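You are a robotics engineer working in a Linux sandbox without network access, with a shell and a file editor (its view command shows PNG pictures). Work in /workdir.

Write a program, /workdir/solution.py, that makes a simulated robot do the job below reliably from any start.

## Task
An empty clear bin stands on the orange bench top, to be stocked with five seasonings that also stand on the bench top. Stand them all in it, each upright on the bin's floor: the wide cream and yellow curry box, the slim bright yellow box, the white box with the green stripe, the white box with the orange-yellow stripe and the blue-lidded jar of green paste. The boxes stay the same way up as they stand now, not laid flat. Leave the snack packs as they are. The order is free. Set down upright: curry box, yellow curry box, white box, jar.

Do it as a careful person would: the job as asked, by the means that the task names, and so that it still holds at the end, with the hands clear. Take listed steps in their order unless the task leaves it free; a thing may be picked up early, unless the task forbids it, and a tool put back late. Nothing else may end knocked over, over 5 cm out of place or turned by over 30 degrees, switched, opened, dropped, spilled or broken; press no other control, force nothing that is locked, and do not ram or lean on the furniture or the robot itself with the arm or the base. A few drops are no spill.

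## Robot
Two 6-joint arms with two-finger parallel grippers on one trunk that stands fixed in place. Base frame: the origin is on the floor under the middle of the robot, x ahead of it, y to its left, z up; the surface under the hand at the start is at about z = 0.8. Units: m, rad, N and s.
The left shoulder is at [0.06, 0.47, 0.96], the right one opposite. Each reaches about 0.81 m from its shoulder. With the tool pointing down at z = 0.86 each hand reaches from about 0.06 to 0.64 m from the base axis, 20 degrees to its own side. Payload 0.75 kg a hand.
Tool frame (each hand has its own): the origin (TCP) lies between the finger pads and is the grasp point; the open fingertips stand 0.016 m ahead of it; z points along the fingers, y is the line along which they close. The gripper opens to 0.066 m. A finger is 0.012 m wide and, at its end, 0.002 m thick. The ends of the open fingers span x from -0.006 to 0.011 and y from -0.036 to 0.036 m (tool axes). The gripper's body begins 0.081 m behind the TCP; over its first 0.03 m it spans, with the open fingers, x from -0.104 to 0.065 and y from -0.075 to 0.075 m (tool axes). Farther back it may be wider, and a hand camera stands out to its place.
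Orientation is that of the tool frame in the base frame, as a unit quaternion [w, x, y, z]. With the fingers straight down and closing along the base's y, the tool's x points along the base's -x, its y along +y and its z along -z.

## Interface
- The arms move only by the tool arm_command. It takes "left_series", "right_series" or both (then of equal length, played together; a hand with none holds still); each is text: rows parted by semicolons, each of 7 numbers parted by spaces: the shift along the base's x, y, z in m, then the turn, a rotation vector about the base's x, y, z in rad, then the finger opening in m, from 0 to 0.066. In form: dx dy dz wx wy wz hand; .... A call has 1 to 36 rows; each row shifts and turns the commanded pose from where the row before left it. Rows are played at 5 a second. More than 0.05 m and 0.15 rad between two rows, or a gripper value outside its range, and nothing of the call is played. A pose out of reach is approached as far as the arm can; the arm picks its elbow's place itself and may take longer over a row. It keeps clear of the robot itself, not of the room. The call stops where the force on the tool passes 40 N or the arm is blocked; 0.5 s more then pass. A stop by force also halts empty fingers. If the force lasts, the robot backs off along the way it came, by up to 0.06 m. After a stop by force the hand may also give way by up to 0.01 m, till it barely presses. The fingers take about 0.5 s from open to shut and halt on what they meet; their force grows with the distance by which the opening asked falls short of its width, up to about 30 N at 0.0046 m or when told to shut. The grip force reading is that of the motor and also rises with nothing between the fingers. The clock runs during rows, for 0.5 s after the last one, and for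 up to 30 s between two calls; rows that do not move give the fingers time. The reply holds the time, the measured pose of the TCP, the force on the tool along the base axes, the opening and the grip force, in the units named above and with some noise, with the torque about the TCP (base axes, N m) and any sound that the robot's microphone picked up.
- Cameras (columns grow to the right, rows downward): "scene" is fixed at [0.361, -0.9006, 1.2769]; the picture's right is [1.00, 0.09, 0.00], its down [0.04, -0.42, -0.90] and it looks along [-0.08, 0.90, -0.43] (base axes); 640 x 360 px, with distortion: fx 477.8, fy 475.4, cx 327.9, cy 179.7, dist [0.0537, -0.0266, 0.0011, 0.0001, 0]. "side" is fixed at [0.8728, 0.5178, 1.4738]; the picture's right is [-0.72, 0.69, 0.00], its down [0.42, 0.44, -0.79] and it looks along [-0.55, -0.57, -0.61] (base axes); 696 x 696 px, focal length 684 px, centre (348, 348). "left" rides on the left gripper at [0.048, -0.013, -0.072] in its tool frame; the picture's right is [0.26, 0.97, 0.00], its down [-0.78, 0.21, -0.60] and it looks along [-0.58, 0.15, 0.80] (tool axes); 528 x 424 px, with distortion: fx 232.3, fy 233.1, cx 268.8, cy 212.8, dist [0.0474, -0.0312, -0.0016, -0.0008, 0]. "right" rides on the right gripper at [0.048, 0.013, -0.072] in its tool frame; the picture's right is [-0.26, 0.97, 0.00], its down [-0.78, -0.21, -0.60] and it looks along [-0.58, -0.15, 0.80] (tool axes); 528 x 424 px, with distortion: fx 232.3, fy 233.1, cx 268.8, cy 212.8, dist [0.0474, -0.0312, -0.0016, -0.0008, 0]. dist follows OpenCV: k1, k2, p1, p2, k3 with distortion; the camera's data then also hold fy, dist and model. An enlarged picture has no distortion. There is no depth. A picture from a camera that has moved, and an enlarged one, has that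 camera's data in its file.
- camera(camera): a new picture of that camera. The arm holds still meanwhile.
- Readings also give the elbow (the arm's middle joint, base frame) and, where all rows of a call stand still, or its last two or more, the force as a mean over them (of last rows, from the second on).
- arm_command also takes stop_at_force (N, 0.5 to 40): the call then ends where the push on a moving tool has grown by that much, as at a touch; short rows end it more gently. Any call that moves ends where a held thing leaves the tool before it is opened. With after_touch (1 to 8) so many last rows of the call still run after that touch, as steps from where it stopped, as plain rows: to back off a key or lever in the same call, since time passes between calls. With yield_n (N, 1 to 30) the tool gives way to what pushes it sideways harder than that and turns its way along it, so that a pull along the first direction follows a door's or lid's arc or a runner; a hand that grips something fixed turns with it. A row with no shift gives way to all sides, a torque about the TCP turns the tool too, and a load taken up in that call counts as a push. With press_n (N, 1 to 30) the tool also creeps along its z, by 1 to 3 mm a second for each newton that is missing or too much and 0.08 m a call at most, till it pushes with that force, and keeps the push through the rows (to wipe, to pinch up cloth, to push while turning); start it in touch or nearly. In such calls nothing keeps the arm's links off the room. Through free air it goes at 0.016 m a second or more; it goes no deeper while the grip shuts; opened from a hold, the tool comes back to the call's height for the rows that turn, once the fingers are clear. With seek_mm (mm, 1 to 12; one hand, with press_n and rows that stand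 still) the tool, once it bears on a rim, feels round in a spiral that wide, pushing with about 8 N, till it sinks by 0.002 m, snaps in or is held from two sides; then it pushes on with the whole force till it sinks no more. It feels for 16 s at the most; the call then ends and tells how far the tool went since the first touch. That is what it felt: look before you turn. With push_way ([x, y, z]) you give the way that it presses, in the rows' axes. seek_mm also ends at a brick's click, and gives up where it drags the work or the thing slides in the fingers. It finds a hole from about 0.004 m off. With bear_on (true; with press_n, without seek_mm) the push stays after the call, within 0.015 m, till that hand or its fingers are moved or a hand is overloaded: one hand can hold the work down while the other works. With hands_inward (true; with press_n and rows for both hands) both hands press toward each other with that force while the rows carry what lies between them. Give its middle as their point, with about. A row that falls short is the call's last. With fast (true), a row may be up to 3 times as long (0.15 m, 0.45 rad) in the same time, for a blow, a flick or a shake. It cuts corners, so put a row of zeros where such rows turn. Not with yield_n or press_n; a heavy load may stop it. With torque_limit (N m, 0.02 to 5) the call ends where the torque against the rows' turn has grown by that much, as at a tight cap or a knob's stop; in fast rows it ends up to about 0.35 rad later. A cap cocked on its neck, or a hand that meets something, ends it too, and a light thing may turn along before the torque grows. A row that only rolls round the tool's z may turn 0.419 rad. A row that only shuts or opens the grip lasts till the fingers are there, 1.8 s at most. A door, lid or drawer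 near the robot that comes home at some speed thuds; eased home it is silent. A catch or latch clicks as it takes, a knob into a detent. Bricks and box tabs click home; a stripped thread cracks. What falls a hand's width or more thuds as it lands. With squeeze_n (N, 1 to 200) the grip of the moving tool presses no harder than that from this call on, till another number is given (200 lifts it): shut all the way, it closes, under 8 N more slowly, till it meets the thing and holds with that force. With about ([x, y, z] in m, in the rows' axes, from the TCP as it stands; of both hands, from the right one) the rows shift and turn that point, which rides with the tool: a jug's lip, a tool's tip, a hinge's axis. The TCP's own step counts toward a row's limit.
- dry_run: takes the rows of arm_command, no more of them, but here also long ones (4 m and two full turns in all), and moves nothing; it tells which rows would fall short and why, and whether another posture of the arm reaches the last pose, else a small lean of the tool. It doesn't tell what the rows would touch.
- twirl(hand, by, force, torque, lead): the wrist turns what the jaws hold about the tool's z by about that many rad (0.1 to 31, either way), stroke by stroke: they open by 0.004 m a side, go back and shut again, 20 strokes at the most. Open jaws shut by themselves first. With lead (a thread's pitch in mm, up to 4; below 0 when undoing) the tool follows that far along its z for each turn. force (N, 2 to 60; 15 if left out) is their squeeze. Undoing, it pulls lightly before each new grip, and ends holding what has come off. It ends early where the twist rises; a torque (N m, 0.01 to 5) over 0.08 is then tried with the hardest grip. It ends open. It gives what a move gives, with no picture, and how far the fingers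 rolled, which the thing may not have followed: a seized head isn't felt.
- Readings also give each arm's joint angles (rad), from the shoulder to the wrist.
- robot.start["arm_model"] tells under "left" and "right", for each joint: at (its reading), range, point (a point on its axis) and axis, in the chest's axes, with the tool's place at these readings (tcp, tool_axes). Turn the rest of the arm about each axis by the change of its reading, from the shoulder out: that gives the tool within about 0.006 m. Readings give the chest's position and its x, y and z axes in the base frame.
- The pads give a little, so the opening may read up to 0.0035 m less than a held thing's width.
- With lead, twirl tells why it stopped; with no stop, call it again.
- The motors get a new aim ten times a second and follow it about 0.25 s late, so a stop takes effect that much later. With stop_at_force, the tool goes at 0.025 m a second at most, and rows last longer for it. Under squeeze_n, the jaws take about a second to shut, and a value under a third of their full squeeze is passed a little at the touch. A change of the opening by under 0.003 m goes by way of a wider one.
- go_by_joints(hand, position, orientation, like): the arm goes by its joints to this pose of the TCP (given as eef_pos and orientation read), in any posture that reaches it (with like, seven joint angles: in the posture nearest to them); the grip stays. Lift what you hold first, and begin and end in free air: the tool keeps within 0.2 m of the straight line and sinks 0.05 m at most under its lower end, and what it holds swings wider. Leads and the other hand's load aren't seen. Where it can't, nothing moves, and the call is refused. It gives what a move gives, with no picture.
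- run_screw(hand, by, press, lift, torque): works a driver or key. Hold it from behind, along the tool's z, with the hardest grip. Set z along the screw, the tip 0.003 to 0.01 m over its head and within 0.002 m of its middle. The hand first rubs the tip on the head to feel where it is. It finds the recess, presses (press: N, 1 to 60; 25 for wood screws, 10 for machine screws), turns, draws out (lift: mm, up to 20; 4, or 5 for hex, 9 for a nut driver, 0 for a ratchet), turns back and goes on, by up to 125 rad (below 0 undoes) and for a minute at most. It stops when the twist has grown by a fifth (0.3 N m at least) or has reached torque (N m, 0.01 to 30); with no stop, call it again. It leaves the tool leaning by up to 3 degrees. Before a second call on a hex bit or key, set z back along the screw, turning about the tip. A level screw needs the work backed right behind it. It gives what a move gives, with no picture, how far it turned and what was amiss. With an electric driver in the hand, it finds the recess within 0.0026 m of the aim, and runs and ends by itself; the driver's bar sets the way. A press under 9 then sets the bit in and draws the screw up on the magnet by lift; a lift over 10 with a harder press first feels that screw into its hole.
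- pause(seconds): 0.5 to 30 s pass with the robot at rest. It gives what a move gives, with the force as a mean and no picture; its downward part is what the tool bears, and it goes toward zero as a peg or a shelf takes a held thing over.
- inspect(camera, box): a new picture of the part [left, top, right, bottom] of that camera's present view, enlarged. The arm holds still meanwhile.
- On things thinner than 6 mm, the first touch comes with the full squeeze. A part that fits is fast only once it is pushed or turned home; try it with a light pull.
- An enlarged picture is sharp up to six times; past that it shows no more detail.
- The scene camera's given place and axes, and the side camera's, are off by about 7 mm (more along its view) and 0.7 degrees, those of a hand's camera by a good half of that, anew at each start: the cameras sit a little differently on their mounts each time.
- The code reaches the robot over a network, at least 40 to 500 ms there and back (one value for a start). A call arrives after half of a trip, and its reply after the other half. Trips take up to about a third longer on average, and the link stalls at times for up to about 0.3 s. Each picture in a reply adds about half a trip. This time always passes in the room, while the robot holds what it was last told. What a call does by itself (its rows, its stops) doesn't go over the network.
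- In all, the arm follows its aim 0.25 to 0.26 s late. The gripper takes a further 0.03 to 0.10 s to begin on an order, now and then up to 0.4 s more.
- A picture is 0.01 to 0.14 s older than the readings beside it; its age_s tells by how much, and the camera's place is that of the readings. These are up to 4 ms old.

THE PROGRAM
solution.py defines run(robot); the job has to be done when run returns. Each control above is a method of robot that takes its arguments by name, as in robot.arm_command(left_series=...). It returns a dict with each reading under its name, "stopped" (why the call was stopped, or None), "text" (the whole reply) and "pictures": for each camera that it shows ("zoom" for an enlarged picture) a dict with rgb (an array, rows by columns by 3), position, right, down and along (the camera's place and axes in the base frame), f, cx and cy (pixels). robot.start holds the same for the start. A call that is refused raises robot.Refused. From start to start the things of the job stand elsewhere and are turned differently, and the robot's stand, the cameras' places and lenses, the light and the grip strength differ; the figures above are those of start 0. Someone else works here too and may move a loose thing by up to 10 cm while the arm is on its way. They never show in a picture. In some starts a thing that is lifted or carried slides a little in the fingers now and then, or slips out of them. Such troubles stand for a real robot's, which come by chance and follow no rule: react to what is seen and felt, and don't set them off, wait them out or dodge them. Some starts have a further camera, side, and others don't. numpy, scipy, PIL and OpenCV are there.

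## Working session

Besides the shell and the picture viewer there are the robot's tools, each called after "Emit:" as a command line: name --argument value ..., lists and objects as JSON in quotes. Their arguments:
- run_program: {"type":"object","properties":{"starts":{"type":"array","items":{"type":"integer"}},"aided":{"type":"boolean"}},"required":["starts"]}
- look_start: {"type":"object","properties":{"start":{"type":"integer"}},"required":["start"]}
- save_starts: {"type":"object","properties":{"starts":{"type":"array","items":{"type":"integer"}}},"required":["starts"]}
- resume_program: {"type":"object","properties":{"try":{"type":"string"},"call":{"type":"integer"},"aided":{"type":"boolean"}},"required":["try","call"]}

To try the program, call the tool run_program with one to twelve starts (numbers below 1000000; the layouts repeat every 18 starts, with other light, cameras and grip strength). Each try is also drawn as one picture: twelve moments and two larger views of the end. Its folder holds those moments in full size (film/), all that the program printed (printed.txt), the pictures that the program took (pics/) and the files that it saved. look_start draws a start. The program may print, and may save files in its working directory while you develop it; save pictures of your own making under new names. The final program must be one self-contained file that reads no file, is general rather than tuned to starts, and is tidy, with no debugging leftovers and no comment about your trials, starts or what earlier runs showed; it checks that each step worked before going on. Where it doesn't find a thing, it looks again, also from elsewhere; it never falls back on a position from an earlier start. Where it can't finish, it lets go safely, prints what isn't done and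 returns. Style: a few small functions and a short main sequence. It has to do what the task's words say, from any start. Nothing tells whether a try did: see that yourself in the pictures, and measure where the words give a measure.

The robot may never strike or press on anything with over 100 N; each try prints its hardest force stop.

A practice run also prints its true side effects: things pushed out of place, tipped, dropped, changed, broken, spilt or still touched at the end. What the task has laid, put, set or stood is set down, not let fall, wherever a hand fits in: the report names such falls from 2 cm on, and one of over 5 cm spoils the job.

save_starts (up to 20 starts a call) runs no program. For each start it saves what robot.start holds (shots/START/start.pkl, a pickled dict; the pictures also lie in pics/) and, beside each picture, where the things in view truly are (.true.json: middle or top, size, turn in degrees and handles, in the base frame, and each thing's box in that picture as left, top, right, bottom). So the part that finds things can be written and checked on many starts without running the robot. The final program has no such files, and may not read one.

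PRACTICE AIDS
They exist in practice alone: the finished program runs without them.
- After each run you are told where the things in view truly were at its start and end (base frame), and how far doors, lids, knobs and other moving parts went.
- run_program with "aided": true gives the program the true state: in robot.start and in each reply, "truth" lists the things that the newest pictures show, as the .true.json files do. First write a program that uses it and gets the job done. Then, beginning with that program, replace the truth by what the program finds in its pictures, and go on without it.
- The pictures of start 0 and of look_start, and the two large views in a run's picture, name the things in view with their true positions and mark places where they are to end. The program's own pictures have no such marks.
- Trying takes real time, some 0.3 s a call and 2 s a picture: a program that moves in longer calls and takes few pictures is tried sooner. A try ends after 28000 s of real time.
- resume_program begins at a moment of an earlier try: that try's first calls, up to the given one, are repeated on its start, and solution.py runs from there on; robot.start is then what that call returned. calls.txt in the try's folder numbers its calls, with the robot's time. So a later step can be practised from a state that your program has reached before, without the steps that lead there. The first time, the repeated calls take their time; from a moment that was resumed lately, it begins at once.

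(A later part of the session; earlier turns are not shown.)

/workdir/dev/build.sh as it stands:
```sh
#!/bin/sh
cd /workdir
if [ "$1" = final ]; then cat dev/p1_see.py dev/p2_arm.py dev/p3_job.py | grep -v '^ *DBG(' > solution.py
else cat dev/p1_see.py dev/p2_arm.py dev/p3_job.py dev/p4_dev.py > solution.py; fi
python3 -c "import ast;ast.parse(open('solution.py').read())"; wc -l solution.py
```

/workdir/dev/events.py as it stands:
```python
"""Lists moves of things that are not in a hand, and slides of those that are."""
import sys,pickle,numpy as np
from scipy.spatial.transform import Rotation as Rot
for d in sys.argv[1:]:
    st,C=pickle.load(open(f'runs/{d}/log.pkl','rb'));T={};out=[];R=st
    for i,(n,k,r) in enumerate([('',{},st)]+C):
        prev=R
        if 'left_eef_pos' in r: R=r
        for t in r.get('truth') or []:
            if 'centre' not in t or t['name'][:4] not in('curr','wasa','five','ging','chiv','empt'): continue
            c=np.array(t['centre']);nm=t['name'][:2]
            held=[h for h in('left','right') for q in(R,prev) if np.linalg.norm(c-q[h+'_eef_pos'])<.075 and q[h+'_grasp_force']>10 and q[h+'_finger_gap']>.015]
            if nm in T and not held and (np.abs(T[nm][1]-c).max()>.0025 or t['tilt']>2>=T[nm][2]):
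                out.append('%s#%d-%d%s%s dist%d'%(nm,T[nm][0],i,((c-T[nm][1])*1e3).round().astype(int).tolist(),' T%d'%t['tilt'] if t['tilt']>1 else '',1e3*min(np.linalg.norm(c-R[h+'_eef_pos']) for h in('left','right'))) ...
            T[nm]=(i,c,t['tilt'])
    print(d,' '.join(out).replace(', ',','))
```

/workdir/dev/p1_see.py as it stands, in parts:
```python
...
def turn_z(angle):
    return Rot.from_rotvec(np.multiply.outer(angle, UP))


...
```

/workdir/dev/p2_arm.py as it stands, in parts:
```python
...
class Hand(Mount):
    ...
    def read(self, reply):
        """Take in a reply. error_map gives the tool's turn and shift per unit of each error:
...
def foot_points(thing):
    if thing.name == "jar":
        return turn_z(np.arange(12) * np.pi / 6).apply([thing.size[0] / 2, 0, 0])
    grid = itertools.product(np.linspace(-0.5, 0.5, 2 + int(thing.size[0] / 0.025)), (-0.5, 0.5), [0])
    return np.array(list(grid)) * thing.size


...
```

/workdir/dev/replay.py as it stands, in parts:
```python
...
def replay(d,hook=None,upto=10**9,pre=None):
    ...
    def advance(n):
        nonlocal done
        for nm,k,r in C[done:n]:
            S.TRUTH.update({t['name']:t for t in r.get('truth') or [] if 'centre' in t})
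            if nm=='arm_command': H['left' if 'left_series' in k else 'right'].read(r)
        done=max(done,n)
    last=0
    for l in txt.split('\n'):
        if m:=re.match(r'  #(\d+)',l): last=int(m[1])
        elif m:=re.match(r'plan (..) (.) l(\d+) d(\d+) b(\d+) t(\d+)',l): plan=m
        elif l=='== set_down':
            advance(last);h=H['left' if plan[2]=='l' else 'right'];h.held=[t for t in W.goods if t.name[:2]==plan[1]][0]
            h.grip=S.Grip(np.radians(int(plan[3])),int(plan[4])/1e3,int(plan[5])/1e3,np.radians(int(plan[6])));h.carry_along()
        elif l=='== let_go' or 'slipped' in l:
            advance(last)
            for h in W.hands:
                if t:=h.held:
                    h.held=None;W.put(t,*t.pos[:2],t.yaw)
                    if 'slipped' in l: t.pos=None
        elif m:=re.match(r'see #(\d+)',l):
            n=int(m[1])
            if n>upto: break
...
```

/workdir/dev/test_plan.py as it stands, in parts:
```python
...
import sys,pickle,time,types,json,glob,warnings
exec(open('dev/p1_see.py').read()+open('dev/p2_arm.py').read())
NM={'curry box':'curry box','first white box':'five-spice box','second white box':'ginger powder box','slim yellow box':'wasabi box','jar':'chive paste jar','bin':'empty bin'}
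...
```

```bash
cd /workdir; python3 - <<'E'
p='dev/p2_arm.py';s=open(p).read()
s=s.replace('''        return turn_z(np.arange(12) * np.pi / 6).apply([thing.size[0] / 2, 0, 0])
''','''        return np.vstack([turn_z(np.arange(12) * np.pi / 6).apply([thing.size[0] / 2, 0, 0]), np.zeros(3)])
''')
open(p,'w').write(s)
E
(python3 dev/test_plan.py 0 1 2 3 4 5 6 7 8 > /tmp/a.txt &  python3 dev/test_plan.py 9 10 11 12 13 14 15 16 17 > /tmp/b.txt; wait); cat /tmp/a.txt /tmp/b.txt; ORD=01243 python3 dev/test_plan.py 6 8 16
```

```text
0 10s cu l l20 d12 b0 c0.46 rm14 r546|fi r l0 d24 b0 c0.06 rm19 r536|se r l10 d24 b0 c0.57 rm8 r391|sl l l30 d26 b0 c0.21 rm20 r544|ja l l20 d7 b0 c0.36 rm15 r511
1 13s cu l l20 d24 b20 c0.51 rm17 r545|fi r l0 d24 b0 c0.15 rm15 r527|se r l0 d24 b0 c0.06 rm19 r489|sl l l40 d26 b0 c0.31 rm27 r528|ja l l0 d7 b0 c0.19 rm23 r525
2 11s cu l l0 d24 b0 c0.04 rm21 r536|fi r l20 d24 b0 c0.21 rm15 r549|se r l0 d24 b0 c0.07 rm19 r501|sl l l20 d26 b0 c0.12 rm18 r504|ja l l30 d7 b0 c0.33 rm19 r540
3 10s cu r l30 d24 b20 c0.62 rm22 r387|fi r l0 d24 b0 c0.06 rm19 r405|se r l0 d12 b0 c0.27 rm15 r359|sl l l40 d14 b0 c0.47 rm17 r552|ja l l30 d7 b0 c0.56 rm12 r527
4 11s cu l l10 d24 b0 c0.06 rm20 r546|fi r l0 d24 b0 c0.28 rm15 r484|se r l0 d24 b0 c0.16 rm15 r531|sl l l0 d26 b0 c0.21 rm15 r524|ja l l30 d7 b0 c0.32 rm19 r538
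5 10s cu l l10 d12 b20 c0.44 rm17 r551|fi r l0 d24 b20 c0.31 rm15 r487|se r l10 d12 b0 c0.35 rm14 r533|sl l l30 d14 b0 c0.22 rm21 r538|ja l l40 d7 b0 c0.57 rm13 r539
6 10s cu l l20 d12 b0 c1.02 rm9 r564|fi r l0 d24 b0 c0.05 rm24 r525|se r l10 d24 b0 c0.23 rm18 r558|sl l l40 d14 b0 c0.57 rm12 r544|ja l l50 d7 b0 c1.12 rm13 r565
7 15s cu l l10 d24 b0 c0.06 rm20 r537|fi r l0 d24 b0 c0.21 rm15 r546|se r l0 d24 b0 c0.05 rm19 r506|sl l l30 d26 b0 c0.14 rm21 r530|ja l l0 d7 b0 c0.19 rm23 r496
8 9s cu l l20 d12 b0 c0.33 rm16 r552|fi r l10 d24 b0 c0.16 rm15 r536|se r l0 d24 b0 c0.06 rm19 r461|sl l l30 d14 b0 c0.45 rm13 r521|ja l l50 d7 b0 c0.99 rm10 r554
9 13s cu l l20 d24 b0 c0.17 rm17 r548|fi r l0 d24 b0 c0.03 rm23 r535|se r l10 d12 b0 c0.29 rm15 r544|sl l l10 d14 b0 c0.21 rm19 r530|ja l l0 d7 b0 c0.26 rm17 r504
10 12s cu l l10 d24 b0 c0.11 rm20 r513|fi r l0 d24 b0 c0.02 rm23 r512|se r l20 d24 b0 c0.24 rm15 r553|sl l l10 d26 b0 c0.12 rm20 r541|ja l l40 d7 b0 c0.47 rm15 r529
11 9s cu l l20 d12 b0 c0.45 rm16 r547|fi r l0 d24 b0 c0.15 rm15 r526|se r l20 d24 b0 c0.22 rm15 r550|sl l l20 d14 b0 c0.48 rm16 r526|ja l l40 d7 b0 c0.47 rm18 r550
12 11s cu l l10 d24 b0 c0.12 rm20 r551|fi r l10 d24 b0 c0.13 rm18 r551|se r l0 d24 b20 c0.42 rm13 r503|sl l l10 d26 b0 c0.09 rm19 r531|ja l l30 d7 b0 c0.28 rm28 r524
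13 15s cu l l10 d24 b0 c0.30 rm20 r547|fi r l0 d24 b0 c0.15 rm15 r534|se r l0 d24 b0 c0.05 rm19 r505|sl l l30 d26 b0 c0.10 rm21 r523|ja l l0 d7 b0 c0.19 rm23 r498
14 12s cu l l20 d24 b0 c0.21 rm17 r553|fi r l0 d24 b0 c0.17 rm15 r544|se r l10 d12 b0 c3.03 rm14 r570|sl l l20 d26 b0 c0.49 rm11 r549|ja l l0 d7 b0 c0.27 rm17 r526
15 11s cu l l10 d24 b0 c0.13 rm20 r552|fi r l0 d12 b0 c0.23 rm19 r538|se r l0 d24 b20 c0.31 rm15 r463|sl l l20 d26 b0 c0.08 rm19 r536|ja l l30 d7 b0 c0.28 rm22 r520
16 7s cu l l20 d12 b20 c1.13 rm7 r554|fi r l0 d24 b0 c0.15 rm15 r539|se r l20 d12 b0 c0.41 rm19 r558|sl l l40 d14 b0 c0.50 rm17 r541|ja l l40 d7 b0 c1.65 rm5 r562
17 12s cu l l30 d24 b0 c0.17 rm29 r548|fi r l0 d24 b0 c0.06 rm19 r511|se r l10 d12 b0 c0.31 rm15 r546|sl l l10 d26 b0 c0.02 rm22 r526|ja l l30 d7 b0 c0.48 rm13 r521
6 9s cu l l20 d12 b0 c1.02 rm9 r564|fi r l0 d24 b0 c0.08 rm19 r518|se r l0 d12 b0 c0.28 rm15 r457|ja l l40 d7 b0 c0.40 rm25 r539|sl l l30 d26 b0 c0.95 rm7 r547
8 10s cu l l20 d12 b0 c0.33 rm16 r552|fi r l10 d24 b0 c0.16 rm15 r536|se r l0 d24 b0 c0.06 rm19 r480|ja l l50 d7 b0 c0.99 rm10 r554|sl l l30 d14 b0 c0.45 rm13 r521
16 7s cu l l20 d12 b20 c1.13 rm7 r554|fi r l0 d24 b0 c0.15 rm15 r539|se r l20 d12 b0 c0.41 rm19 r558|ja l l40 d7 b0 c0.49 rm15 r543|sl l l30 d26 b0 c1.59 rm7 r569
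```

```bash
cd /workdir; dev/build.sh; (python3 dev/mock.py 6 > /tmp/a.txt 2>&1 & python3 dev/mock.py 16 move:chive:-0.05:0.03 drop:wasabi:0.05 > /tmp/b.txt 2>&1; wait); cat /tmp/a.txt /tmp/b.txt; grep '^plan' /tmp/mock16.txt | tail -4
```

```text
1005 solution.py
All five stand in the bin.
6 cpu 40 robot 247 calls 212 pics 34 in bin 5 ['curry box fell -5 mm tilt 0', 'ginger powder box fell -4 mm tilt 0', 'five-spice box fell -4 mm tilt 0', 'wasabi box fell -5 mm tilt 0', 'chive paste jar fell -5 mm tilt 0'] {'cu': (7, 188), 'wa': (12, 174), 'fi': (15, 136), 'gi': (15, 98), 'ch': (5, 230), 'em': (9, 194)}
Step given up: the slim yellow box slipped out
Step given up: the jar is not where it was
All five stand in the bin.
16 cpu 35 robot 269 calls 238 pics 43 in bin 5 ['curry box fell -4 mm tilt 0', 'five-spice box fell -4 mm tilt 0', 'ginger powder box fell -4 mm tilt 0', 'trouble drop:wasabi:0.05', 'wasabi box fell 61 mm tilt 0', 'wasabi box fell -4 mm tilt 0', 'trouble move:chive:-0.05:0.03', 'chive paste jar fell -4 mm tilt 0'] {'cu': (13, 245), 'wa': (14, 155), 'fi': (11, 194), 'gi': (15, 113), 'ch': (5, 248), 'em': (7, 58)}
plan sl l l40 d14 b0 t0 c0.36 @410,-57 h337|ja l l50 d7 b0 t0 c1.66 @557,-27 h292
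plan ja l l50 d7 b0 t0 c1.79 @548,-22 h292
plan ja l l50 d7 b0 t0 c1.81 @548,-22 h292
plan ja l l50 d7 b0 t0 c1.39 @559,-28 h292
```

Emit:
run_program --starts '[7,8,9,11,12,13,14,15,16,17,21,23]' --aided true

```text
start 7: the program ran to its end; ended at 320 s after 234 calls; force stops 0; side effects: none; picture: runs/008_start7/film.png
truly, at the start (base frame, m): curry box middle [0.334, 0.299, 0.836], turned 88.0 degrees; empty bin top [0.344, -0.007, 0.804], turned 95.0 degrees; wasabi box middle [0.522, 0.24, 0.857], turned 66.0 degrees; five-spice box middle [0.268, -0.359, 0.835], turned -71.0 degrees; ginger powder box middle [0.415, -0.389, 0.835], turned -158.0 degrees; chive paste jar middle [0.485, 0.322, 0.861], turned 153.0 degrees; empty bin middle [0.344, -0.007, 0.85], turned 95.0 degrees; cocoa biscuit pack middle [0.704, 0.19, 0.81], turned -124.0 degrees; cocoa biscuit pack middle [0.699, -0.072, 0.81], turned 34.0 degrees
truly, at the end (base frame, m): curry box middle [0.391, 0.035, 0.84], turned -175.0 degrees; empty bin top [0.344, -0.007, 0.804], turned 95.0 degrees; wasabi box middle [0.324, -0.078, 0.861], turned -87.0 degrees; five-spice box middle [0.396, -0.048, 0.839], turned -85.0 degrees; ginger powder box middle [0.296, -0.02, 0.839], turned -175.0 degrees; chive paste jar middle [0.266, 0.047, 0.865], turned 97.0 degrees
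truly, parts that move: left bench drawer slides from 0 (shut) to 380 (open) mm: 0 at the start, 0 to 0 on the way, 0 at the end; scan key slides from 0 (shut) to 2 (open) mm: -0 at the start, -0 to -0 on the way, -0 at the end; right bench drawer slides from 0 (shut) to 380 (open) mm: 0 at the start, 0 to 0 on the way, 0 at the end
All five stand in the bin.

start 8: the program ran to its end; ended at 292 s after 219 calls; force stops 0; side effects: none; picture: runs/008_start8/film.png
truly, at the start (base frame, m): curry box middle [0.485, 0.125, 0.836], turned -70.0 degrees; empty bin top [0.386, -0.112, 0.804], turned 4.0 degrees; wasabi box middle [0.588, 0.172, 0.857], turned -91.0 degrees; five-spice box middle [0.366, -0.477, 0.835], turned -145.0 degrees; ginger powder box middle [0.538, -0.329, 0.835], turned 31.0 degrees; chive paste jar middle [0.444, 0.322, 0.861], turned 107.0 degrees; empty bin middle [0.386, -0.112, 0.85], turned 4.0 degrees; left bench drawer middle [0.47, 0.23, 0.645], slid to 0.0 (shut 0.0, open 0.38)
truly, at the end (base frame, m): curry box middle [0.343, -0.064, 0.84], turned -85.0 degrees; empty bin top [0.386, -0.112, 0.804], turned 4.0 degrees; wasabi box middle [0.35, -0.15, 0.861], turned -175.0 degrees; five-spice box middle [0.435, -0.077, 0.839], turned -176.0 degrees; ginger powder box middle [0.428, -0.173, 0.839], turned 94.0 degrees; chive paste jar middle [0.401, -0.026, 0.865], turned 125.0 degrees
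truly, parts that move: left bench drawer slides from 0 (shut) to 380 (open) mm: 0 at the start, 0 to 0 on the way, 0 at the end; scan key slides from 0 (shut) to 2 (open) mm: -0 at the start, -0 to -0 on the way, -0 at the end
All five stand in the bin.

start 9: the program ran to its end; ended at 662 s after 492 calls; force stops 19, the hardest at 51 N; side effects: herbs tipped; ginger powder box was let fall 3 cm into its place; picture: runs/008_start9/film.png
truly, at the start (base frame, m): curry box middle [0.327, 0.33, 0.836], turned -134.0 degrees; empty bin top [0.404, 0.001, 0.804], turned -96.0 degrees; wasabi box middle [0.507, 0.188, 0.857], turned -124.0 degrees; five-spice box middle [0.306, -0.387, 0.835], turned 55.0 degrees; ginger powder box middle [0.503, -0.358, 0.835], turned -165.0 degrees; chive paste jar middle [0.524, 0.32, 0.861], turned -87.0 degrees; empty bin middle [0.404, 0.001, 0.85], turned -96.0 degrees
truly, at the end (base frame, m): curry box middle [0.376, 0.042, 0.84], turned 176.0 degrees; empty bin top [0.405, 0.001, 0.804], turned -96.0 degrees; wasabi box middle [0.507, 0.188, 0.857], turned -124.0 degrees; five-spice box middle [0.305, -0.388, 0.815], turned 39.0 degrees; ginger powder box middle [0.497, -0.355, 0.835], turned -165.0 degrees; chive paste jar middle [0.524, 0.32, 0.861], turned -87.0 degrees
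truly, parts that move: left bench drawer slides from 0 (shut) to 380 (open) mm: 0 at the start, 0 to 0 on the way, 0 at the end; right bench drawer slides from 0 (shut) to 380 (open) mm: 0 at the start, 0 to 0 on the way, 0 at the end; scan key slides from 0 (shut) to 2 (open) mm: -0 at the start, -0 to -0 on the way, -0 at the end
Step given up: the first white box is not where it was
Step given up: the first white box is not where it was
Step given up: the first white box is not where it was
Step given up: the first white box is not where it was
Step given up: the first white box is not where it was
Step given up: the first white box is not where it was
Step given up: the first white box is not where it was
Step given up: the hand was stopped on its way down
Step given up: the first white box is not where it was
Step given up: the hand was stopped on its way down
Step given up: the hand was stopped on its way down
Step given up: the hand was stopped on its way down
Step given up: the hand was stopped on its way down
Step given up: the hand was stopped on its way down
Step given up: the hand was stopped on its way down
Step given up: the hand was stopped on its way down
Step given up: the hand was stopped on its way down
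Step given up: the hand was stopped on its way down
Step given up: the hand was stopped on its way down
Step given up: the hand was stopped on its way down
Step given up: the hand was stopped on its way down
Step given up: the hand was stopped on its way down
Step given up: the hand was stopped on its way down
Step given up: the hand was stopped on its way down
Step given up: the hand was stopped on its way down
Step given up: the hand was stopped on its way down
Step given up: the hand was stopped on its way down
Not in the bin: first white box, second white box, slim yellow box, jar

start 11: the program ran to its end; ended at 420 s after 270 calls; force stops 0; side effects: none; picture: runs/008_start11/film.png
truly, at the start (base frame, m): curry box middle [0.335, 0.203, 0.836], turned -28.0 degrees; empty bin top [0.455, -0.047, 0.804], turned 78.0 degrees; wasabi box middle [0.45, 0.297, 0.857], turned 164.0 degrees; five-spice box middle [0.349, -0.253, 0.835], turned -175.0 degrees; ginger powder box middle [0.358, -0.395, 0.835], turned 73.0 degrees; chive paste jar middle [0.539, 0.263, 0.861], turned -154.0 degrees; empty bin middle [0.455, -0.047, 0.85], turned 78.0 degrees; cocoa biscuit pack middle [0.699, -0.122, 0.81], turned 34.0 degrees; cocoa biscuit pack middle [0.704, 0.14, 0.81], turned -124.0 degrees
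truly, at the end (base frame, m): curry box middle [0.414, -0.001, 0.84], turned -13.0 degrees; empty bin top [0.455, -0.047, 0.804], turned 78.0 degrees; wasabi box middle [0.403, 0.053, 0.861], turned 78.0 degrees; five-spice box middle [0.48, -0.101, 0.839], turned -102.0 degrees; ginger powder box middle [0.396, -0.084, 0.839], turned 78.0 degrees; chive paste jar middle [0.529, 0.0, 0.865], turned -150.0 degrees
truly, parts that move: left bench drawer slides from 0 (shut) to 380 (open) mm: 0 at the start, 0 to 0 on the way, 0 at the end; scan key slides from 0 (shut) to 2 (open) mm: -0 at the start, -0 to -0 on the way, -0 at the end
Not in the bin: curry box

start 12: the program ran to its end; ended at 361 s after 242 calls; force stops 0; side effects: none; picture: runs/008_start12/film.png
truly, at the start (base frame, m): curry box middle [0.403, 0.268, 0.836], turned 174.0 degrees; empty bin top [0.435, -0.031, 0.804], turned 1.0 degrees; wasabi box middle [0.539, 0.198, 0.857], turned 47.0 degrees; five-spice box middle [0.369, -0.357, 0.835], turned -115.0 degrees; ginger powder box middle [0.56, -0.321, 0.835], turned -100.0 degrees; chive paste jar middle [0.353, 0.396, 0.861], turned -70.0 degrees; empty bin middle [0.435, -0.031, 0.85], turned 1.0 degrees
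truly, at the end (base frame, m): curry box middle [0.422, 0.021, 0.84], turned 91.0 degrees; empty bin top [0.435, -0.031, 0.804], turned 1.0 degrees; wasabi box middle [0.358, 0.015, 0.861], turned 90.0 degrees; five-spice box middle [0.472, -0.08, 0.839], turned -89.0 degrees; ginger powder box middle [0.385, -0.081, 0.839], turned -179.0 degrees; chive paste jar middle [0.496, 0.044, 0.865], turned -53.0 degrees
truly, parts that move: left bench drawer slides from 0 (shut) to 380 (open) mm: 0 at the start, 0 to 0 on the way, 0 at the end; scan key slides from 0 (shut) to 2 (open) mm: -0 at the start, -0 to -0 on the way, -0 at the end
Step given up: the jar did not get down to the floor
All five stand in the bin.

start 13: the program ran to its end; ended at 325 s after 221 calls; force stops 0; side effects: none; picture: runs/008_start13/film.png
truly, at the start (base frame, m): curry box middle [0.318, 0.178, 0.836], turned 27.0 degrees; empty bin top [0.345, -0.014, 0.804], turned 89.0 degrees; wasabi box middle [0.565, 0.216, 0.857], turned 6.0 degrees; five-spice box middle [0.273, -0.342, 0.835], turned 58.0 degrees; ginger powder box middle [0.45, -0.218, 0.835], turned 52.0 degrees; chive paste jar middle [0.491, 0.36, 0.861], turned 37.0 degrees; empty bin middle [0.345, -0.014, 0.85], turned 89.0 degrees; cocoa biscuit pack middle [0.704, 0.19, 0.81], turned -124.0 degrees; cocoa biscuit pack middle [0.699, -0.072, 0.81], turned 34.0 degrees
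truly, at the end (base frame, m): curry box middle [0.398, 0.021, 0.84], turned 179.0 degrees; empty bin top [0.345, -0.014, 0.804], turned 89.0 degrees; wasabi box middle [0.32, -0.081, 0.861], turned -95.0 degrees; five-spice box middle [0.395, -0.06, 0.839], turned 89.0 degrees; ginger powder box middle [0.292, -0.023, 0.839], turned -1.0 degrees; chive paste jar middle [0.271, 0.054, 0.865], turned -52.0 degrees
truly, parts that move: left bench drawer slides from 0 (shut) to 380 (open) mm: 0 at the start, 0 to 0 on the way, 0 at the end; right bench drawer slides from 0 (shut) to 380 (open) mm: 0 at the start, 0 to 0 on the way, 0 at the end
All five stand in the bin.

start 14: the program ran to its end; ended at 533 s after 387 calls; force stops 0; side effects: none; picture: runs/008_start14/film.png
truly, at the start (base frame, m): curry box middle [0.281, 0.194, 0.836], turned 171.0 degrees; empty bin top [0.44, 0.002, 0.804], turned -90.0 degrees; wasabi box middle [0.482, 0.179, 0.857], turned -115.0 degrees; five-spice box middle [0.392, -0.206, 0.835], turned -65.0 degrees; ginger powder box middle [0.563, -0.187, 0.835], turned -58.0 degrees; chive paste jar middle [0.351, 0.457, 0.861], turned 84.0 degrees; empty bin middle [0.44, 0.002, 0.85], turned -90.0 degrees; cocoa biscuit pack middle [0.699, -0.072, 0.81], turned 34.0 degrees
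truly, at the end (base frame, m): curry box middle [0.392, 0.037, 0.84], turned 180.0 degrees; empty bin top [0.44, 0.002, 0.804], turned -90.0 degrees; wasabi box middle [0.482, 0.179, 0.857], turned -115.0 degrees; five-spice box middle [0.505, -0.033, 0.839], turned -179.0 degrees; ginger powder box middle [0.378, -0.034, 0.839], turned -179.0 degrees; chive paste jar middle [0.351, 0.457, 0.861], turned 84.0 degrees
truly, parts that move: left bench drawer slides from 0 (shut) to 380 (open) mm: 0 at the start, 0 to 0 on the way, 0 at the end; scan key slides from 0 (shut) to 2 (open) mm: -0 at the start, -0 to -0 on the way, -0 at the end
Step given up: the slim yellow box is not where it was
Step given up: the slim yellow box is not where it was
Step given up: the slim yellow box is not where it was
Step given up: the slim yellow box is not where it was
Step given up: the slim yellow box is not where it was
Step given up: the slim yellow box is not where it was
Step given up: the slim yellow box is not where it was
Step given up: the slim yellow box is not where it was
Step given up: the slim yellow box is not where it was
Step given up: the slim yellow box is not where it was
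Step given up: the slim yellow box is not where it was
Step given up: the slim yellow box is not where it was
Step given up: the slim yellow box is not where it was
Step given up: the slim yellow box is not where it was
Step given up: the slim yellow box is not where it was
Step given up: the slim yellow box is not where it was
Step given up: the slim yellow box is not where it was
Step given up: the slim yellow box is not where it was
Step given up: the slim yellow box is not where it was
Step given up: the slim yellow box is not where it was
Step given up: the slim yellow box is not where it was
Step given up: the slim yellow box is not where it was
Step given up: the slim yellow box is not where it was
Step given up: the slim yellow box is not where it was
Not in the bin: slim yellow box, jar

start 15: the program ran to its end; ended at 405 s after 281 calls; force stops 0; side effects: none; picture: runs/008_start15/film.png
truly, at the start (base frame, m): curry box middle [0.266, 0.302, 0.836], turned -89.0 degrees; empty bin top [0.403, -0.055, 0.804], turned 9.0 degrees; wasabi box middle [0.419, 0.246, 0.857], turned 93.0 degrees; five-spice box middle [0.321, -0.289, 0.835], turned 156.0 degrees; ginger powder box middle [0.346, -0.409, 0.835], turned -163.0 degrees; chive paste jar middle [0.427, 0.407, 0.861], turned 130.0 degrees; empty bin middle [0.403, -0.055, 0.85], turned 9.0 degrees; cocoa biscuit pack middle [0.699, -0.122, 0.81], turned 34.0 degrees
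truly, at the end (base frame, m): curry box middle [0.363, 0.001, 0.84], turned 9.0 degrees; empty bin top [0.403, -0.055, 0.804], turned 9.0 degrees; wasabi box middle [0.467, 0.025, 0.861], turned -172.0 degrees; five-spice box middle [0.365, -0.123, 0.839], turned -171.0 degrees; ginger powder box middle [0.448, -0.106, 0.839], turned -81.0 degrees; chive paste jar middle [0.347, -0.063, 0.865], turned 156.0 degrees
truly, parts that move: left bench drawer slides from 0 (shut) to 380 (open) mm: 0 at the start, 0 to 0 on the way, 0 at the end; right bench drawer slides from 0 (shut) to 380 (open) mm: 0 at the start, 0 to 0 on the way, 0 at the end; scan key slides from 0 (shut) to 2 (open) mm: -0 at the start, -0 to -0 on the way, -0 at the end
Step given up: the jar is not where it was
Not in the bin: curry box

start 16: the program ran to its end; ended at 388 s after 265 calls; force stops 0; side effects: none; picture: runs/008_start16/film.png
truly, at the start (base frame, m): curry box middle [0.315, 0.296, 0.836], turned 18.0 degrees; empty bin top [0.496, -0.079, 0.804], turned 68.0 degrees; wasabi box middle [0.539, 0.274, 0.857], turned -106.0 degrees; five-spice box middle [0.358, -0.298, 0.835], turned -177.0 degrees; ginger powder box middle [0.624, -0.306, 0.835], turned -21.0 degrees; chive paste jar middle [0.602, 0.373, 0.861], turned 50.0 degrees; empty bin middle [0.496, -0.079, 0.85], turned 68.0 degrees; right bench drawer middle [0.47, -0.35, 0.645], slid to 0.0 (shut 0.0, open 0.38); cocoa biscuit pack middle [0.749, -0.072, 0.81], turned 34.0 degrees
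truly, at the end (base frame, m): curry box middle [0.459, -0.01, 0.84], turned -22.0 degrees; empty bin top [0.496, -0.079, 0.804], turned 68.0 degrees; wasabi box middle [0.405, -0.031, 0.861], turned -22.0 degrees; five-spice box middle [0.47, -0.11, 0.839], turned -112.0 degrees; ginger powder box middle [0.547, -0.116, 0.839], turned 68.0 degrees; chive paste jar middle [0.407, -0.095, 0.865], turned -46.0 degrees
truly, parts that move: right bench drawer slides from 0 (shut) to 380 (open) mm: 0 at the start, 0 to 0 on the way, 0 at the end; left bench drawer slides from 0 (shut) to 380 (open) mm: 0 at the start, 0 to 0 on the way, 0 at the end; scan key slides from 0 (shut) to 2 (open) mm: -0 at the start, -0 to -0 on the way, -0 at the end
Not in the bin: slim yellow box

start 17: the program ran to its end; ended at 332 s after 263 calls; force stops 0; side effects: none; picture: runs/008_start17/film.png
truly, at the start (base frame, m): curry box middle [0.293, 0.272, 0.836], turned 25.0 degrees; empty bin top [0.362, -0.071, 0.804], turned -99.0 degrees; wasabi box middle [0.462, 0.188, 0.857], turned 174.0 degrees; five-spice box middle [0.275, -0.307, 0.835], turned -34.0 degrees; ginger powder box middle [0.367, -0.319, 0.835], turned -80.0 degrees; chive paste jar middle [0.38, 0.177, 0.861], turned 128.0 degrees; empty bin middle [0.362, -0.071, 0.85], turned -99.0 degrees; left bench drawer middle [0.42, 0.23, 0.645], slid to 0.0 (shut 0.0, open 0.38); cocoa biscuit pack middle [0.704, 0.09, 0.81], turned -124.0 degrees
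truly, at the end (base frame, m): curry box middle [0.335, -0.082, 0.84], turned -98.0 degrees; empty bin top [0.362, -0.071, 0.804], turned -98.0 degrees; wasabi box middle [0.286, -0.014, 0.861], turned 171.0 degrees; five-spice box middle [0.421, -0.112, 0.839], turned -8.0 degrees; ginger powder box middle [0.432, -0.034, 0.839], turned -99.0 degrees; chive paste jar middle [0.266, -0.105, 0.865], turned 74.0 degrees
truly, parts that move: left bench drawer slides from 0 (shut) to 380 (open) mm: 0 at the start, 0 to 0 on the way, 0 at the end; right bench drawer slides from 0 (shut) to 380 (open) mm: 0 at the start, 0 to 0 on the way, 0 at the end; scan key slides from 0 (shut) to 2 (open) mm: -0 at the start, -0 to -0 on the way, -0 at the end
All five stand in the bin.

start 21: the program ran to its end; ended at 314 s after 228 calls; force stops 0; side effects: none; picture: runs/008_start21/film.png
truly, at the start (base frame, m): curry box middle [0.316, 0.071, 0.836], turned -4.0 degrees; empty bin top [0.359, -0.183, 0.804], turned -6.0 degrees; wasabi box middle [0.578, 0.126, 0.857], turned -100.0 degrees; five-spice box middle [0.318, -0.429, 0.835], turned -118.0 degrees; ginger powder box middle [0.553, -0.325, 0.835], turned 65.0 degrees; chive paste jar middle [0.383, 0.218, 0.861], turned -38.0 degrees; empty bin middle [0.359, -0.183, 0.85], turned -6.0 degrees; cocoa biscuit pack middle [0.704, 0.09, 0.81], turned -124.0 degrees
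truly, at the end (base frame, m): curry box middle [0.382, -0.16, 0.84], turned -6.0 degrees; empty bin top [0.359, -0.183, 0.804], turned -6.0 degrees; wasabi box middle [0.368, -0.101, 0.861], turned 173.0 degrees; five-spice box middle [0.32, -0.241, 0.839], turned -96.0 degrees; ginger powder box middle [0.401, -0.249, 0.839], turned -6.0 degrees; chive paste jar middle [0.295, -0.086, 0.865], turned -89.0 degrees; empty bin middle [0.359, -0.183, 0.85], turned -6.0 degrees
truly, parts that move: left bench drawer slides from 0 (shut) to 380 (open) mm: 0 at the start, 0 to 0 on the way, 0 at the end; right bench drawer slides from 0 (shut) to 380 (open) mm: 0 at the start, 0 to 0 on the way, 0 at the end
All five stand in the bin.

start 23: the program ran to its end; ended at 305 s after 223 calls; force stops 0; side effects: curry box was let fall 3 cm into its place; picture: runs/008_start23/film.png
truly, at the start (base frame, m): curry box middle [0.262, 0.154, 0.836], turned 134.0 degrees; empty bin top [0.423, -0.072, 0.804], turned 87.0 degrees; wasabi box middle [0.523, 0.126, 0.857], turned -51.0 degrees; five-spice box middle [0.34, -0.419, 0.835], turned -140.0 degrees; ginger powder box middle [0.569, -0.36, 0.835], turned -104.0 degrees; chive paste jar middle [0.534, 0.317, 0.861], turned -131.0 degrees; empty bin middle [0.423, -0.072, 0.85], turned 87.0 degrees; cocoa biscuit pack middle [0.699, -0.172, 0.81], turned 34.0 degrees
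truly, at the end (base frame, m): curry box middle [0.379, -0.035, 0.84], turned 84.0 degrees; empty bin top [0.423, -0.072, 0.804], turned 87.0 degrees; wasabi box middle [0.325, -0.019, 0.861], turned -4.0 degrees; five-spice box middle [0.459, -0.102, 0.839], turned 177.0 degrees; ginger powder box middle [0.465, -0.028, 0.839], turned -94.0 degrees; chive paste jar middle [0.329, -0.124, 0.865], turned -118.0 degrees
truly, parts that move: left bench drawer slides from 0 (shut) to 380 (open) mm: 0 at the start, 0 to 0 on the way, 0 at the end; right bench drawer slides from 0 (shut) to 380 (open) mm: 0 at the start, 0 to 0 on the way, 0 at the end; scan key slides from 0 (shut) to 2 (open) mm: -0 at the start, -0 to -0 on the way, -0 at the end
Step given up: the curry box slipped out
All five stand in the bin.
```

```bash
cd /workdir; grep -v 'move res\|in hand' runs/008_start9/log.txt | sed -n 1,150p | grep -v '^  #' | cut -c1-200; python3 dev/events.py 008_start{7,8,9,11,12,13,14,15,16,17,21,23}
```

```text
shift [ 4.3 -3.7 -5.9]
see #4 l: cu(-5,-10,0,0) ja(-6,-9,0)
see #6 l: ja(-1,-5,0) sl(-4,-13,0,42)
see #8 l: sl(3,1,1,48) ja(6,1,-1) bi(0,3,0,0)
shift [ 5.4  4.2 -1.6]
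see #13 r: bi(-2,-2,0,0) fi(6,67,0,5) se(19,91,0,4)
see #15 r: se(-10,56,0,4)
see #17 r: se(-14,47,0,6)
    ev bin track scene 1 0.5 0.94 1.0
see #18 s: bi(-12,-4,0,0)
plan cu l l0 d24 b0 t0 c0.04 @345,37 h353|fi r l10 d24 b0 t0 c0.12 @437,-44 h83|se r l0 d24 b0 t0 c0.15 @337,-45 h83|sl l l10 d14 b0 t90 c0.27 @338,86 h263|ja l l20 d7 b0 t0 c0.41 @461,61 h308
== take
see #24 l: cu(-1,-3,0,-2)
see #27 l: cu(-1,-3,0,-2)
plan cu l l0 d24 b0 t0 c0.01 @370,35 h353|fi r l10 d12 b0 t0 c0.29 @449,-57 h83|se r l0 d24 b0 t0 c0.15 @362,-48 h83|sl l l20 d26 b0 t0 c0.06 @301,-29 h353|ja l l30 d7 b0 t0 c0.43 @485,47 h353
== set_down
    ev bin track scene 1 0.53 0.95 1.0
see #39 s: bi(-12,-4,0,0)
== let_go cu(-5,-6,-2,-2) res [-1.2  0.7 -1.4]
see #55 l: cu(-5,-3,0,-1) bi(-7,-4,0,-1)
plan fi r l10 d12 b0 t0 c0.29 @452,-58 h82|se r l0 d24 b0 t0 c0.15 @365,-47 h82|sl l l20 d26 b0 t0 c0.06 @305,-27 h352|ja l l30 d7 b0 t0 c0.43 @478,47 h307
== take
see #64 r: 
== confirm
see #67 r: 
see #69 r: fi(-7,35,0,3)
PRINT Step given up: the first white box is not where it was
plan fi r l10 d12 b0 t0 c0.33 @452,-58 h82|se r l0 d24 b0 t0 c0.15 @365,-47 h82|sl l l20 d26 b0 t0 c0.06 @305,-27 h352|ja l l30 d7 b0 t0 c0.43 @478,47 h307
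== take
see #75 r: 
== confirm
see #78 r: fi(-14,36,0,2) se(-13,46,0,2)
PRINT Step given up: the first white box is not where it was
plan fi r l10 d12 b0 t0 c0.35 @452,-59 h82|se r l0 d24 b0 t0 c0.15 @365,-48 h82|sl l l20 d26 b0 t0 c0.06 @305,-28 h352|ja l l30 d7 b0 t0 c0.43 @478,45 h307
== take
see #85 r: fi(-13,34,0,3)
see #88 r: 
== confirm
see #93 r: fi(-15,37,0,3) se(-12,49,0,2)
PRINT Step given up: the first white box is not where it was
plan fi r l0 d24 b0 t0 c0.16 @427,-61 h82|se r l0 d24 b0 t0 c0.15 @340,-49 h82|sl l l0 d26 b0 t90 c0.26 @345,82 h262|ja l l30 d7 b0 t0 c0.42 @478,40 h307
== take
see #100 r: fi(-14,35,1,2)
see #104 r: 
== confirm
see #110 r: fi(-14,39,1,3) se(-10,52,0,3)
PRINT Step given up: the first white box is not where it was
plan fi r l0 d24 b0 t0 c0.15 @426,-64 h82|se r l0 d24 b0 t0 c0.14 @339,-52 h82|sl l l10 d14 b0 t90 c0.26 @345,80 h262|ja l l30 d7 b0 t0 c0.42 @478,37 h307
== take
see #118 r: fi(-13,37,1,2)
see #121 r: 
== confirm
see #127 r: fi(-13,40,1,2) se(-8,53,0,3)
PRINT Step given up: the first white box is not where it was
plan fi r l0 d24 b0 t0 c0.15 @339,-53 h82|se r l0 d24 b0 t0 c0.16 @438,-67 h82|sl l l10 d14 b0 t90 c0.26 @345,78 h262|ja l l30 d7 b0 t0 c0.42 @477,36 h307
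== take
see #134 r: 
== confirm
008_start7 
008_start8 
008_start9 fi#160-161[7,-1,2] T12 dist44 fi#161-162[-8,0,-22] T90 dist59
008_start11 
008_start12 
008_start13 
008_start14 
008_start15 ch#170-171[20,-47,1] T2 dist103 ch#171-172[6,-13,-1] dist111 ch#172-173[13,-30,0] dist150
008_start16 
008_start17 
008_start21 
008_start23 cu#40-41[2,2,-55] dist73
```

View /workdir/runs/008_start9/film.png

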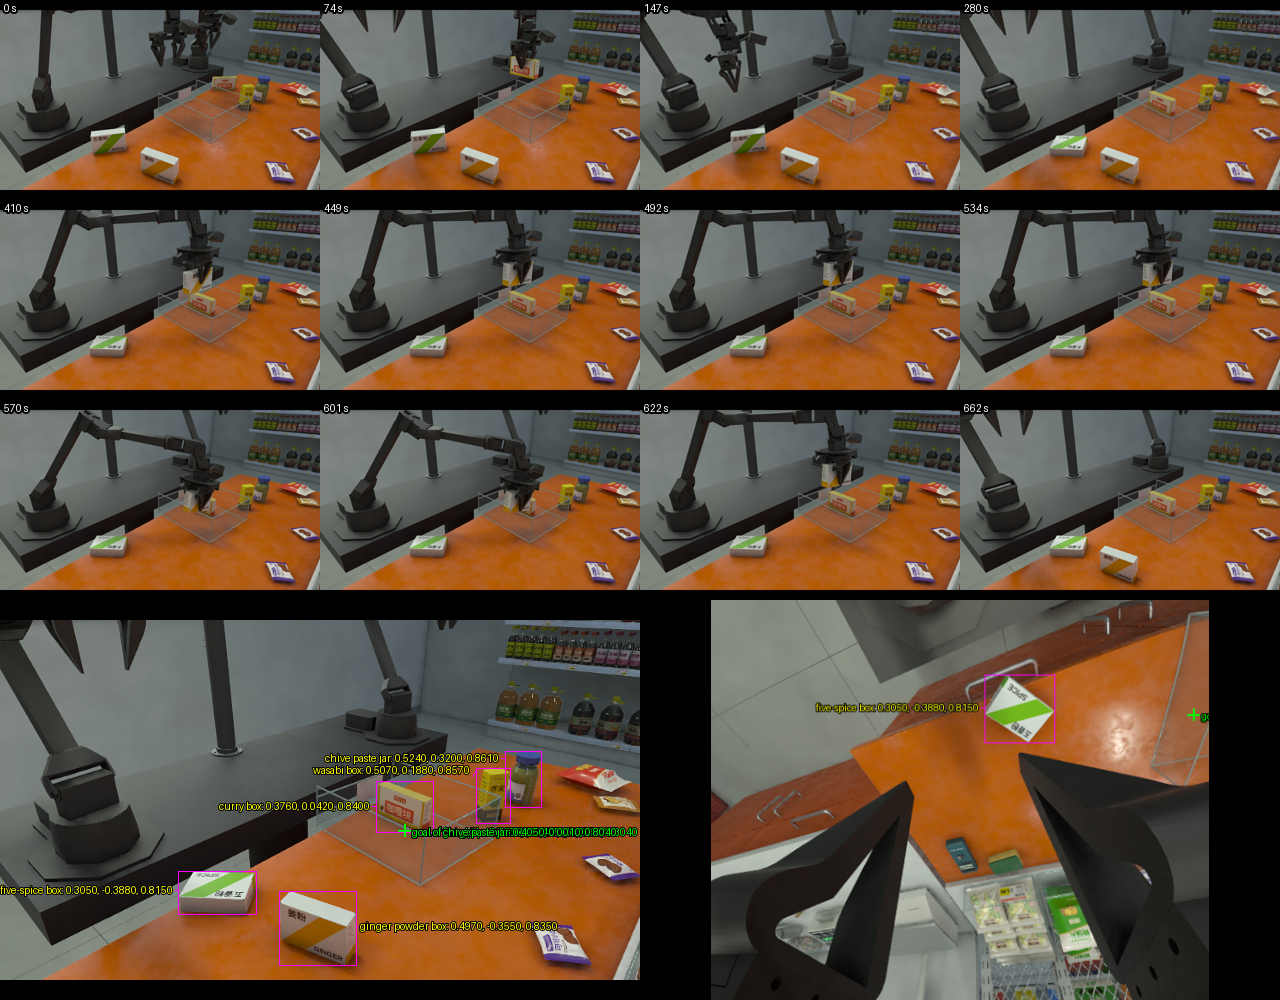

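```bash
cd /workdir; python3 - <<'E'
p='dev/replay.py';s=open(p).read()
s=s.replace("elif l=='== let_go' or 'slipped' in l:","elif l.startswith('== let_go') or 'slipped' in l:")
s=s.replace('''            advance(last)
            for h in W.hands:
                if t:=h.held:''','''            try: advance(last)
            except S.Interrupted: pass
            for h in W.hands:
                if t:=h.held:''')
open(p,'w').write(s)
E
cat dev/mont.py; python3 dev/replay.py 008_start9 8 13 15 17 64 69
```

```text
import cv2,numpy as np
def montage(ims,path,cols=4,scale=1.0,tags=None):
    out=[]
    for i,im in enumerate(ims):
        im=np.ascontiguousarray(im[...,::-1]) if im.ndim==3 else cv2.cvtColor(im,cv2.COLOR_GRAY2BGR)
        if scale!=1: im=cv2.resize(im,None,fx=scale,fy=scale,interpolation=cv2.INTER_AREA)
        if out and im.shape!=out[0].shape: im=cv2.resize(im,out[0].shape[1::-1],interpolation=cv2.INTER_AREA)
        if tags: cv2.putText(im,str(tags[i]),(4,im.shape[0]-6),0,.45,(0,255,255),1,cv2.LINE_AA)
        out.append(im)
    while len(out)%cols: out.append(np.zeros_like(out[0]))
    cv2.imwrite(path,np.vstack([np.hstack(out[i:i+cols]) for i in range(0,len(out),cols)]))
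def overlay(pic,v,things,sc=1.5,rows=300):
    K=np.array([[pic['f'],0,pic['cx']],[0,pic['fy'],pic['cy']],[0,0,1]])
    im=cv2.resize(cv2.undistort(pic['rgb'],K,np.array(pic['dist'],float)),None,fx=sc,fy=sc,interpolation=cv2.INTER_CUBIC)
    for t in things:
        if t.pos is None: continue
        e=t.edges[t.on_outline(t.rot.inv().apply(v.eye-t.pos))]
        U=v.project(t.pos+t.rot.apply(e[:,0]))
        for u in U:
            if abs(u).max()<2000: cv2.circle(im,tuple(int(a) for a in ((u+.5)*sc-.5)*4),4,(0,255,255) if 'second' not in t.name else (255,0,255),-1,cv2.LINE_AA,2)
    return im[:int(rows*sc)]
  ev cu[0. 0. 0.] sl[1.   0.65 0.75] ja[0.79 1.   1.  ]
    slim yellow box track left 1 1.0 0.65 0.76
    jar track left 1 0.79 1.0 1.0
    first white box [0.25  0.025 1.44 ] 1 1 0.33 0.95 0.9
    first white box [ 0.245 -0.015  1.44 ] 1 1 0.33 0.95 0.9
    first white box [ 0.245 -0.06   1.571] 1 1 0.41 0.96 1.0
    first white box [ 0.24  -0.15   1.571] 1 1 0.41 1.0 1.0
    first white box [ 0.24  -0.28   1.571] 1 1 0.4 1.0 1.0
    second white box [0.25  0.025 1.44 ] 1 1 0.33 0.95 0.9
    second white box [ 0.245 -0.015  1.44 ] 1 1 0.33 0.95 0.9
    second white box [ 0.245 -0.06   1.571] 1 1 0.41 0.96 1.0
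    second white box [ 0.24  -0.15   1.571] 1 1 0.41 1.0 1.0
    second white box [ 0.24  -0.28   1.571] 1 1 0.4 1.0 1.0
    bin [ 0.404 -0.008  1.466] 1 1 0.68 0.82 1.0
8 l sl(9,1,1,43) ja(8,4,-1) bi(3,4,0,0)
  ev cu[0. 0. 0.] sl[0. 0. 0.] ja[0. 0. 0.] bi[0.38 0.68 1.  ]
    bin track right 1 0.38 0.68 1.0
    first white box [ 0.3   -0.345  1.047] 1 1 1.0 1.0 1.0
    first white box [ 0.5   -0.295  0.393] 1 1 1.0 0.98 0.98
    first white box [ 0.475 -0.305  0.393] 1 1 1.0 0.98 0.99
    first white box [ 0.45  -0.315  0.393] 1 1 1.0 0.91 0.99
    first white box [ 0.285 -0.365  1.047] 1 1 1.0 1.0 1.0
    second white box [ 0.5   -0.295  0.393] 1 1 1.0 0.98 0.98
    second white box [ 0.475 -0.305  0.393] 1 1 1.0 0.98 0.99
    second white box [ 0.45  -0.315  0.393] 1 1 1.0 0.91 0.99
13 r bi(11,9,0,2) fi(1,17,0,2) se(4,28,0,4)
  ev cu[0. 0. 0.] fi[0. 0. 0.] se[1. 1. 1.] sl[0. 0. 0.] ja[0. 0. 0.] bi[0.33 0.4  1.  ]
    second white box track right 1 1.0 1.0 1.0
    bin [0.404 0.028 0.   ] 1 1 0.27 0.96 1.0
    bin [0.392 0.016 1.466] 1 1 0.27 0.96 1.0
    bin [0.44  0.004 1.466] 1 1 0.35 0.54 1.0
    bin [0.464 0.1   3.002] 1 1 0.27 0.53 1.0
    bin [0.416 0.1   3.072] 1 1 0.2 0.63 1.0
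15 r se(4,11,0,2)
  ev cu[0.5  0.94 1.  ] fi[0. 0. 0.] se[1. 1. 1.] sl[0.37 0.16 0.  ] ja[0. 0. 0.] bi[0.7  0.91 1.  ]
    curry box track right 1 0.5 0.94 1.0
    second white box track right 1 1.0 1.0 1.0
    bin track right 1 0.7 0.92 1.0
17 r cu(11,8,0,0) se(19,4,-1,0) bi(15,6,1,1)
  ev cu[0.23 0.33 1.  ] fi[0.59 1.   1.  ] se[0.76 0.89 1.  ] sl[0.37 0.05 0.27] ja[1.   0.89 0.99] bi[0.44 0.88 1.  ]
    first white box track right 1 0.59 1.0 1.0
    second white box track right 1 0.76 0.89 1.0
    jar track right 1 1.0 0.93 0.99
    bin track right 1 0.44 0.88 1.0
64 r fi(10,2,0,0) se(15,2,-1,0) ja(10,9,0) bi(12,4,0,0)
  ev cu[0.59 0.66 0.99] fi[0.76 1.   1.  ] se[1. 1. 1.] sl[0.52 0.15 0.82] ja[1.   0.89 0.96] bi[0.55 0.91 1.  ]
    curry box track right 1 0.61 0.67 0.99
    first white box track right 1 0.76 1.0 1.0
    second white box track right 1 1.0 1.0 1.0
    jar track right 1 1.0 0.93 0.96
    bin track right 1 0.55 0.91 1.0
    slim yellow box [0.48  0.12  1.309] 1 1 0.5 0.77 0.97
69 r cu(11,4,0,1) fi(7,1,0,0) se(12,3,-1,0) ja(9,9,0) bi(9,3,0,0)
```

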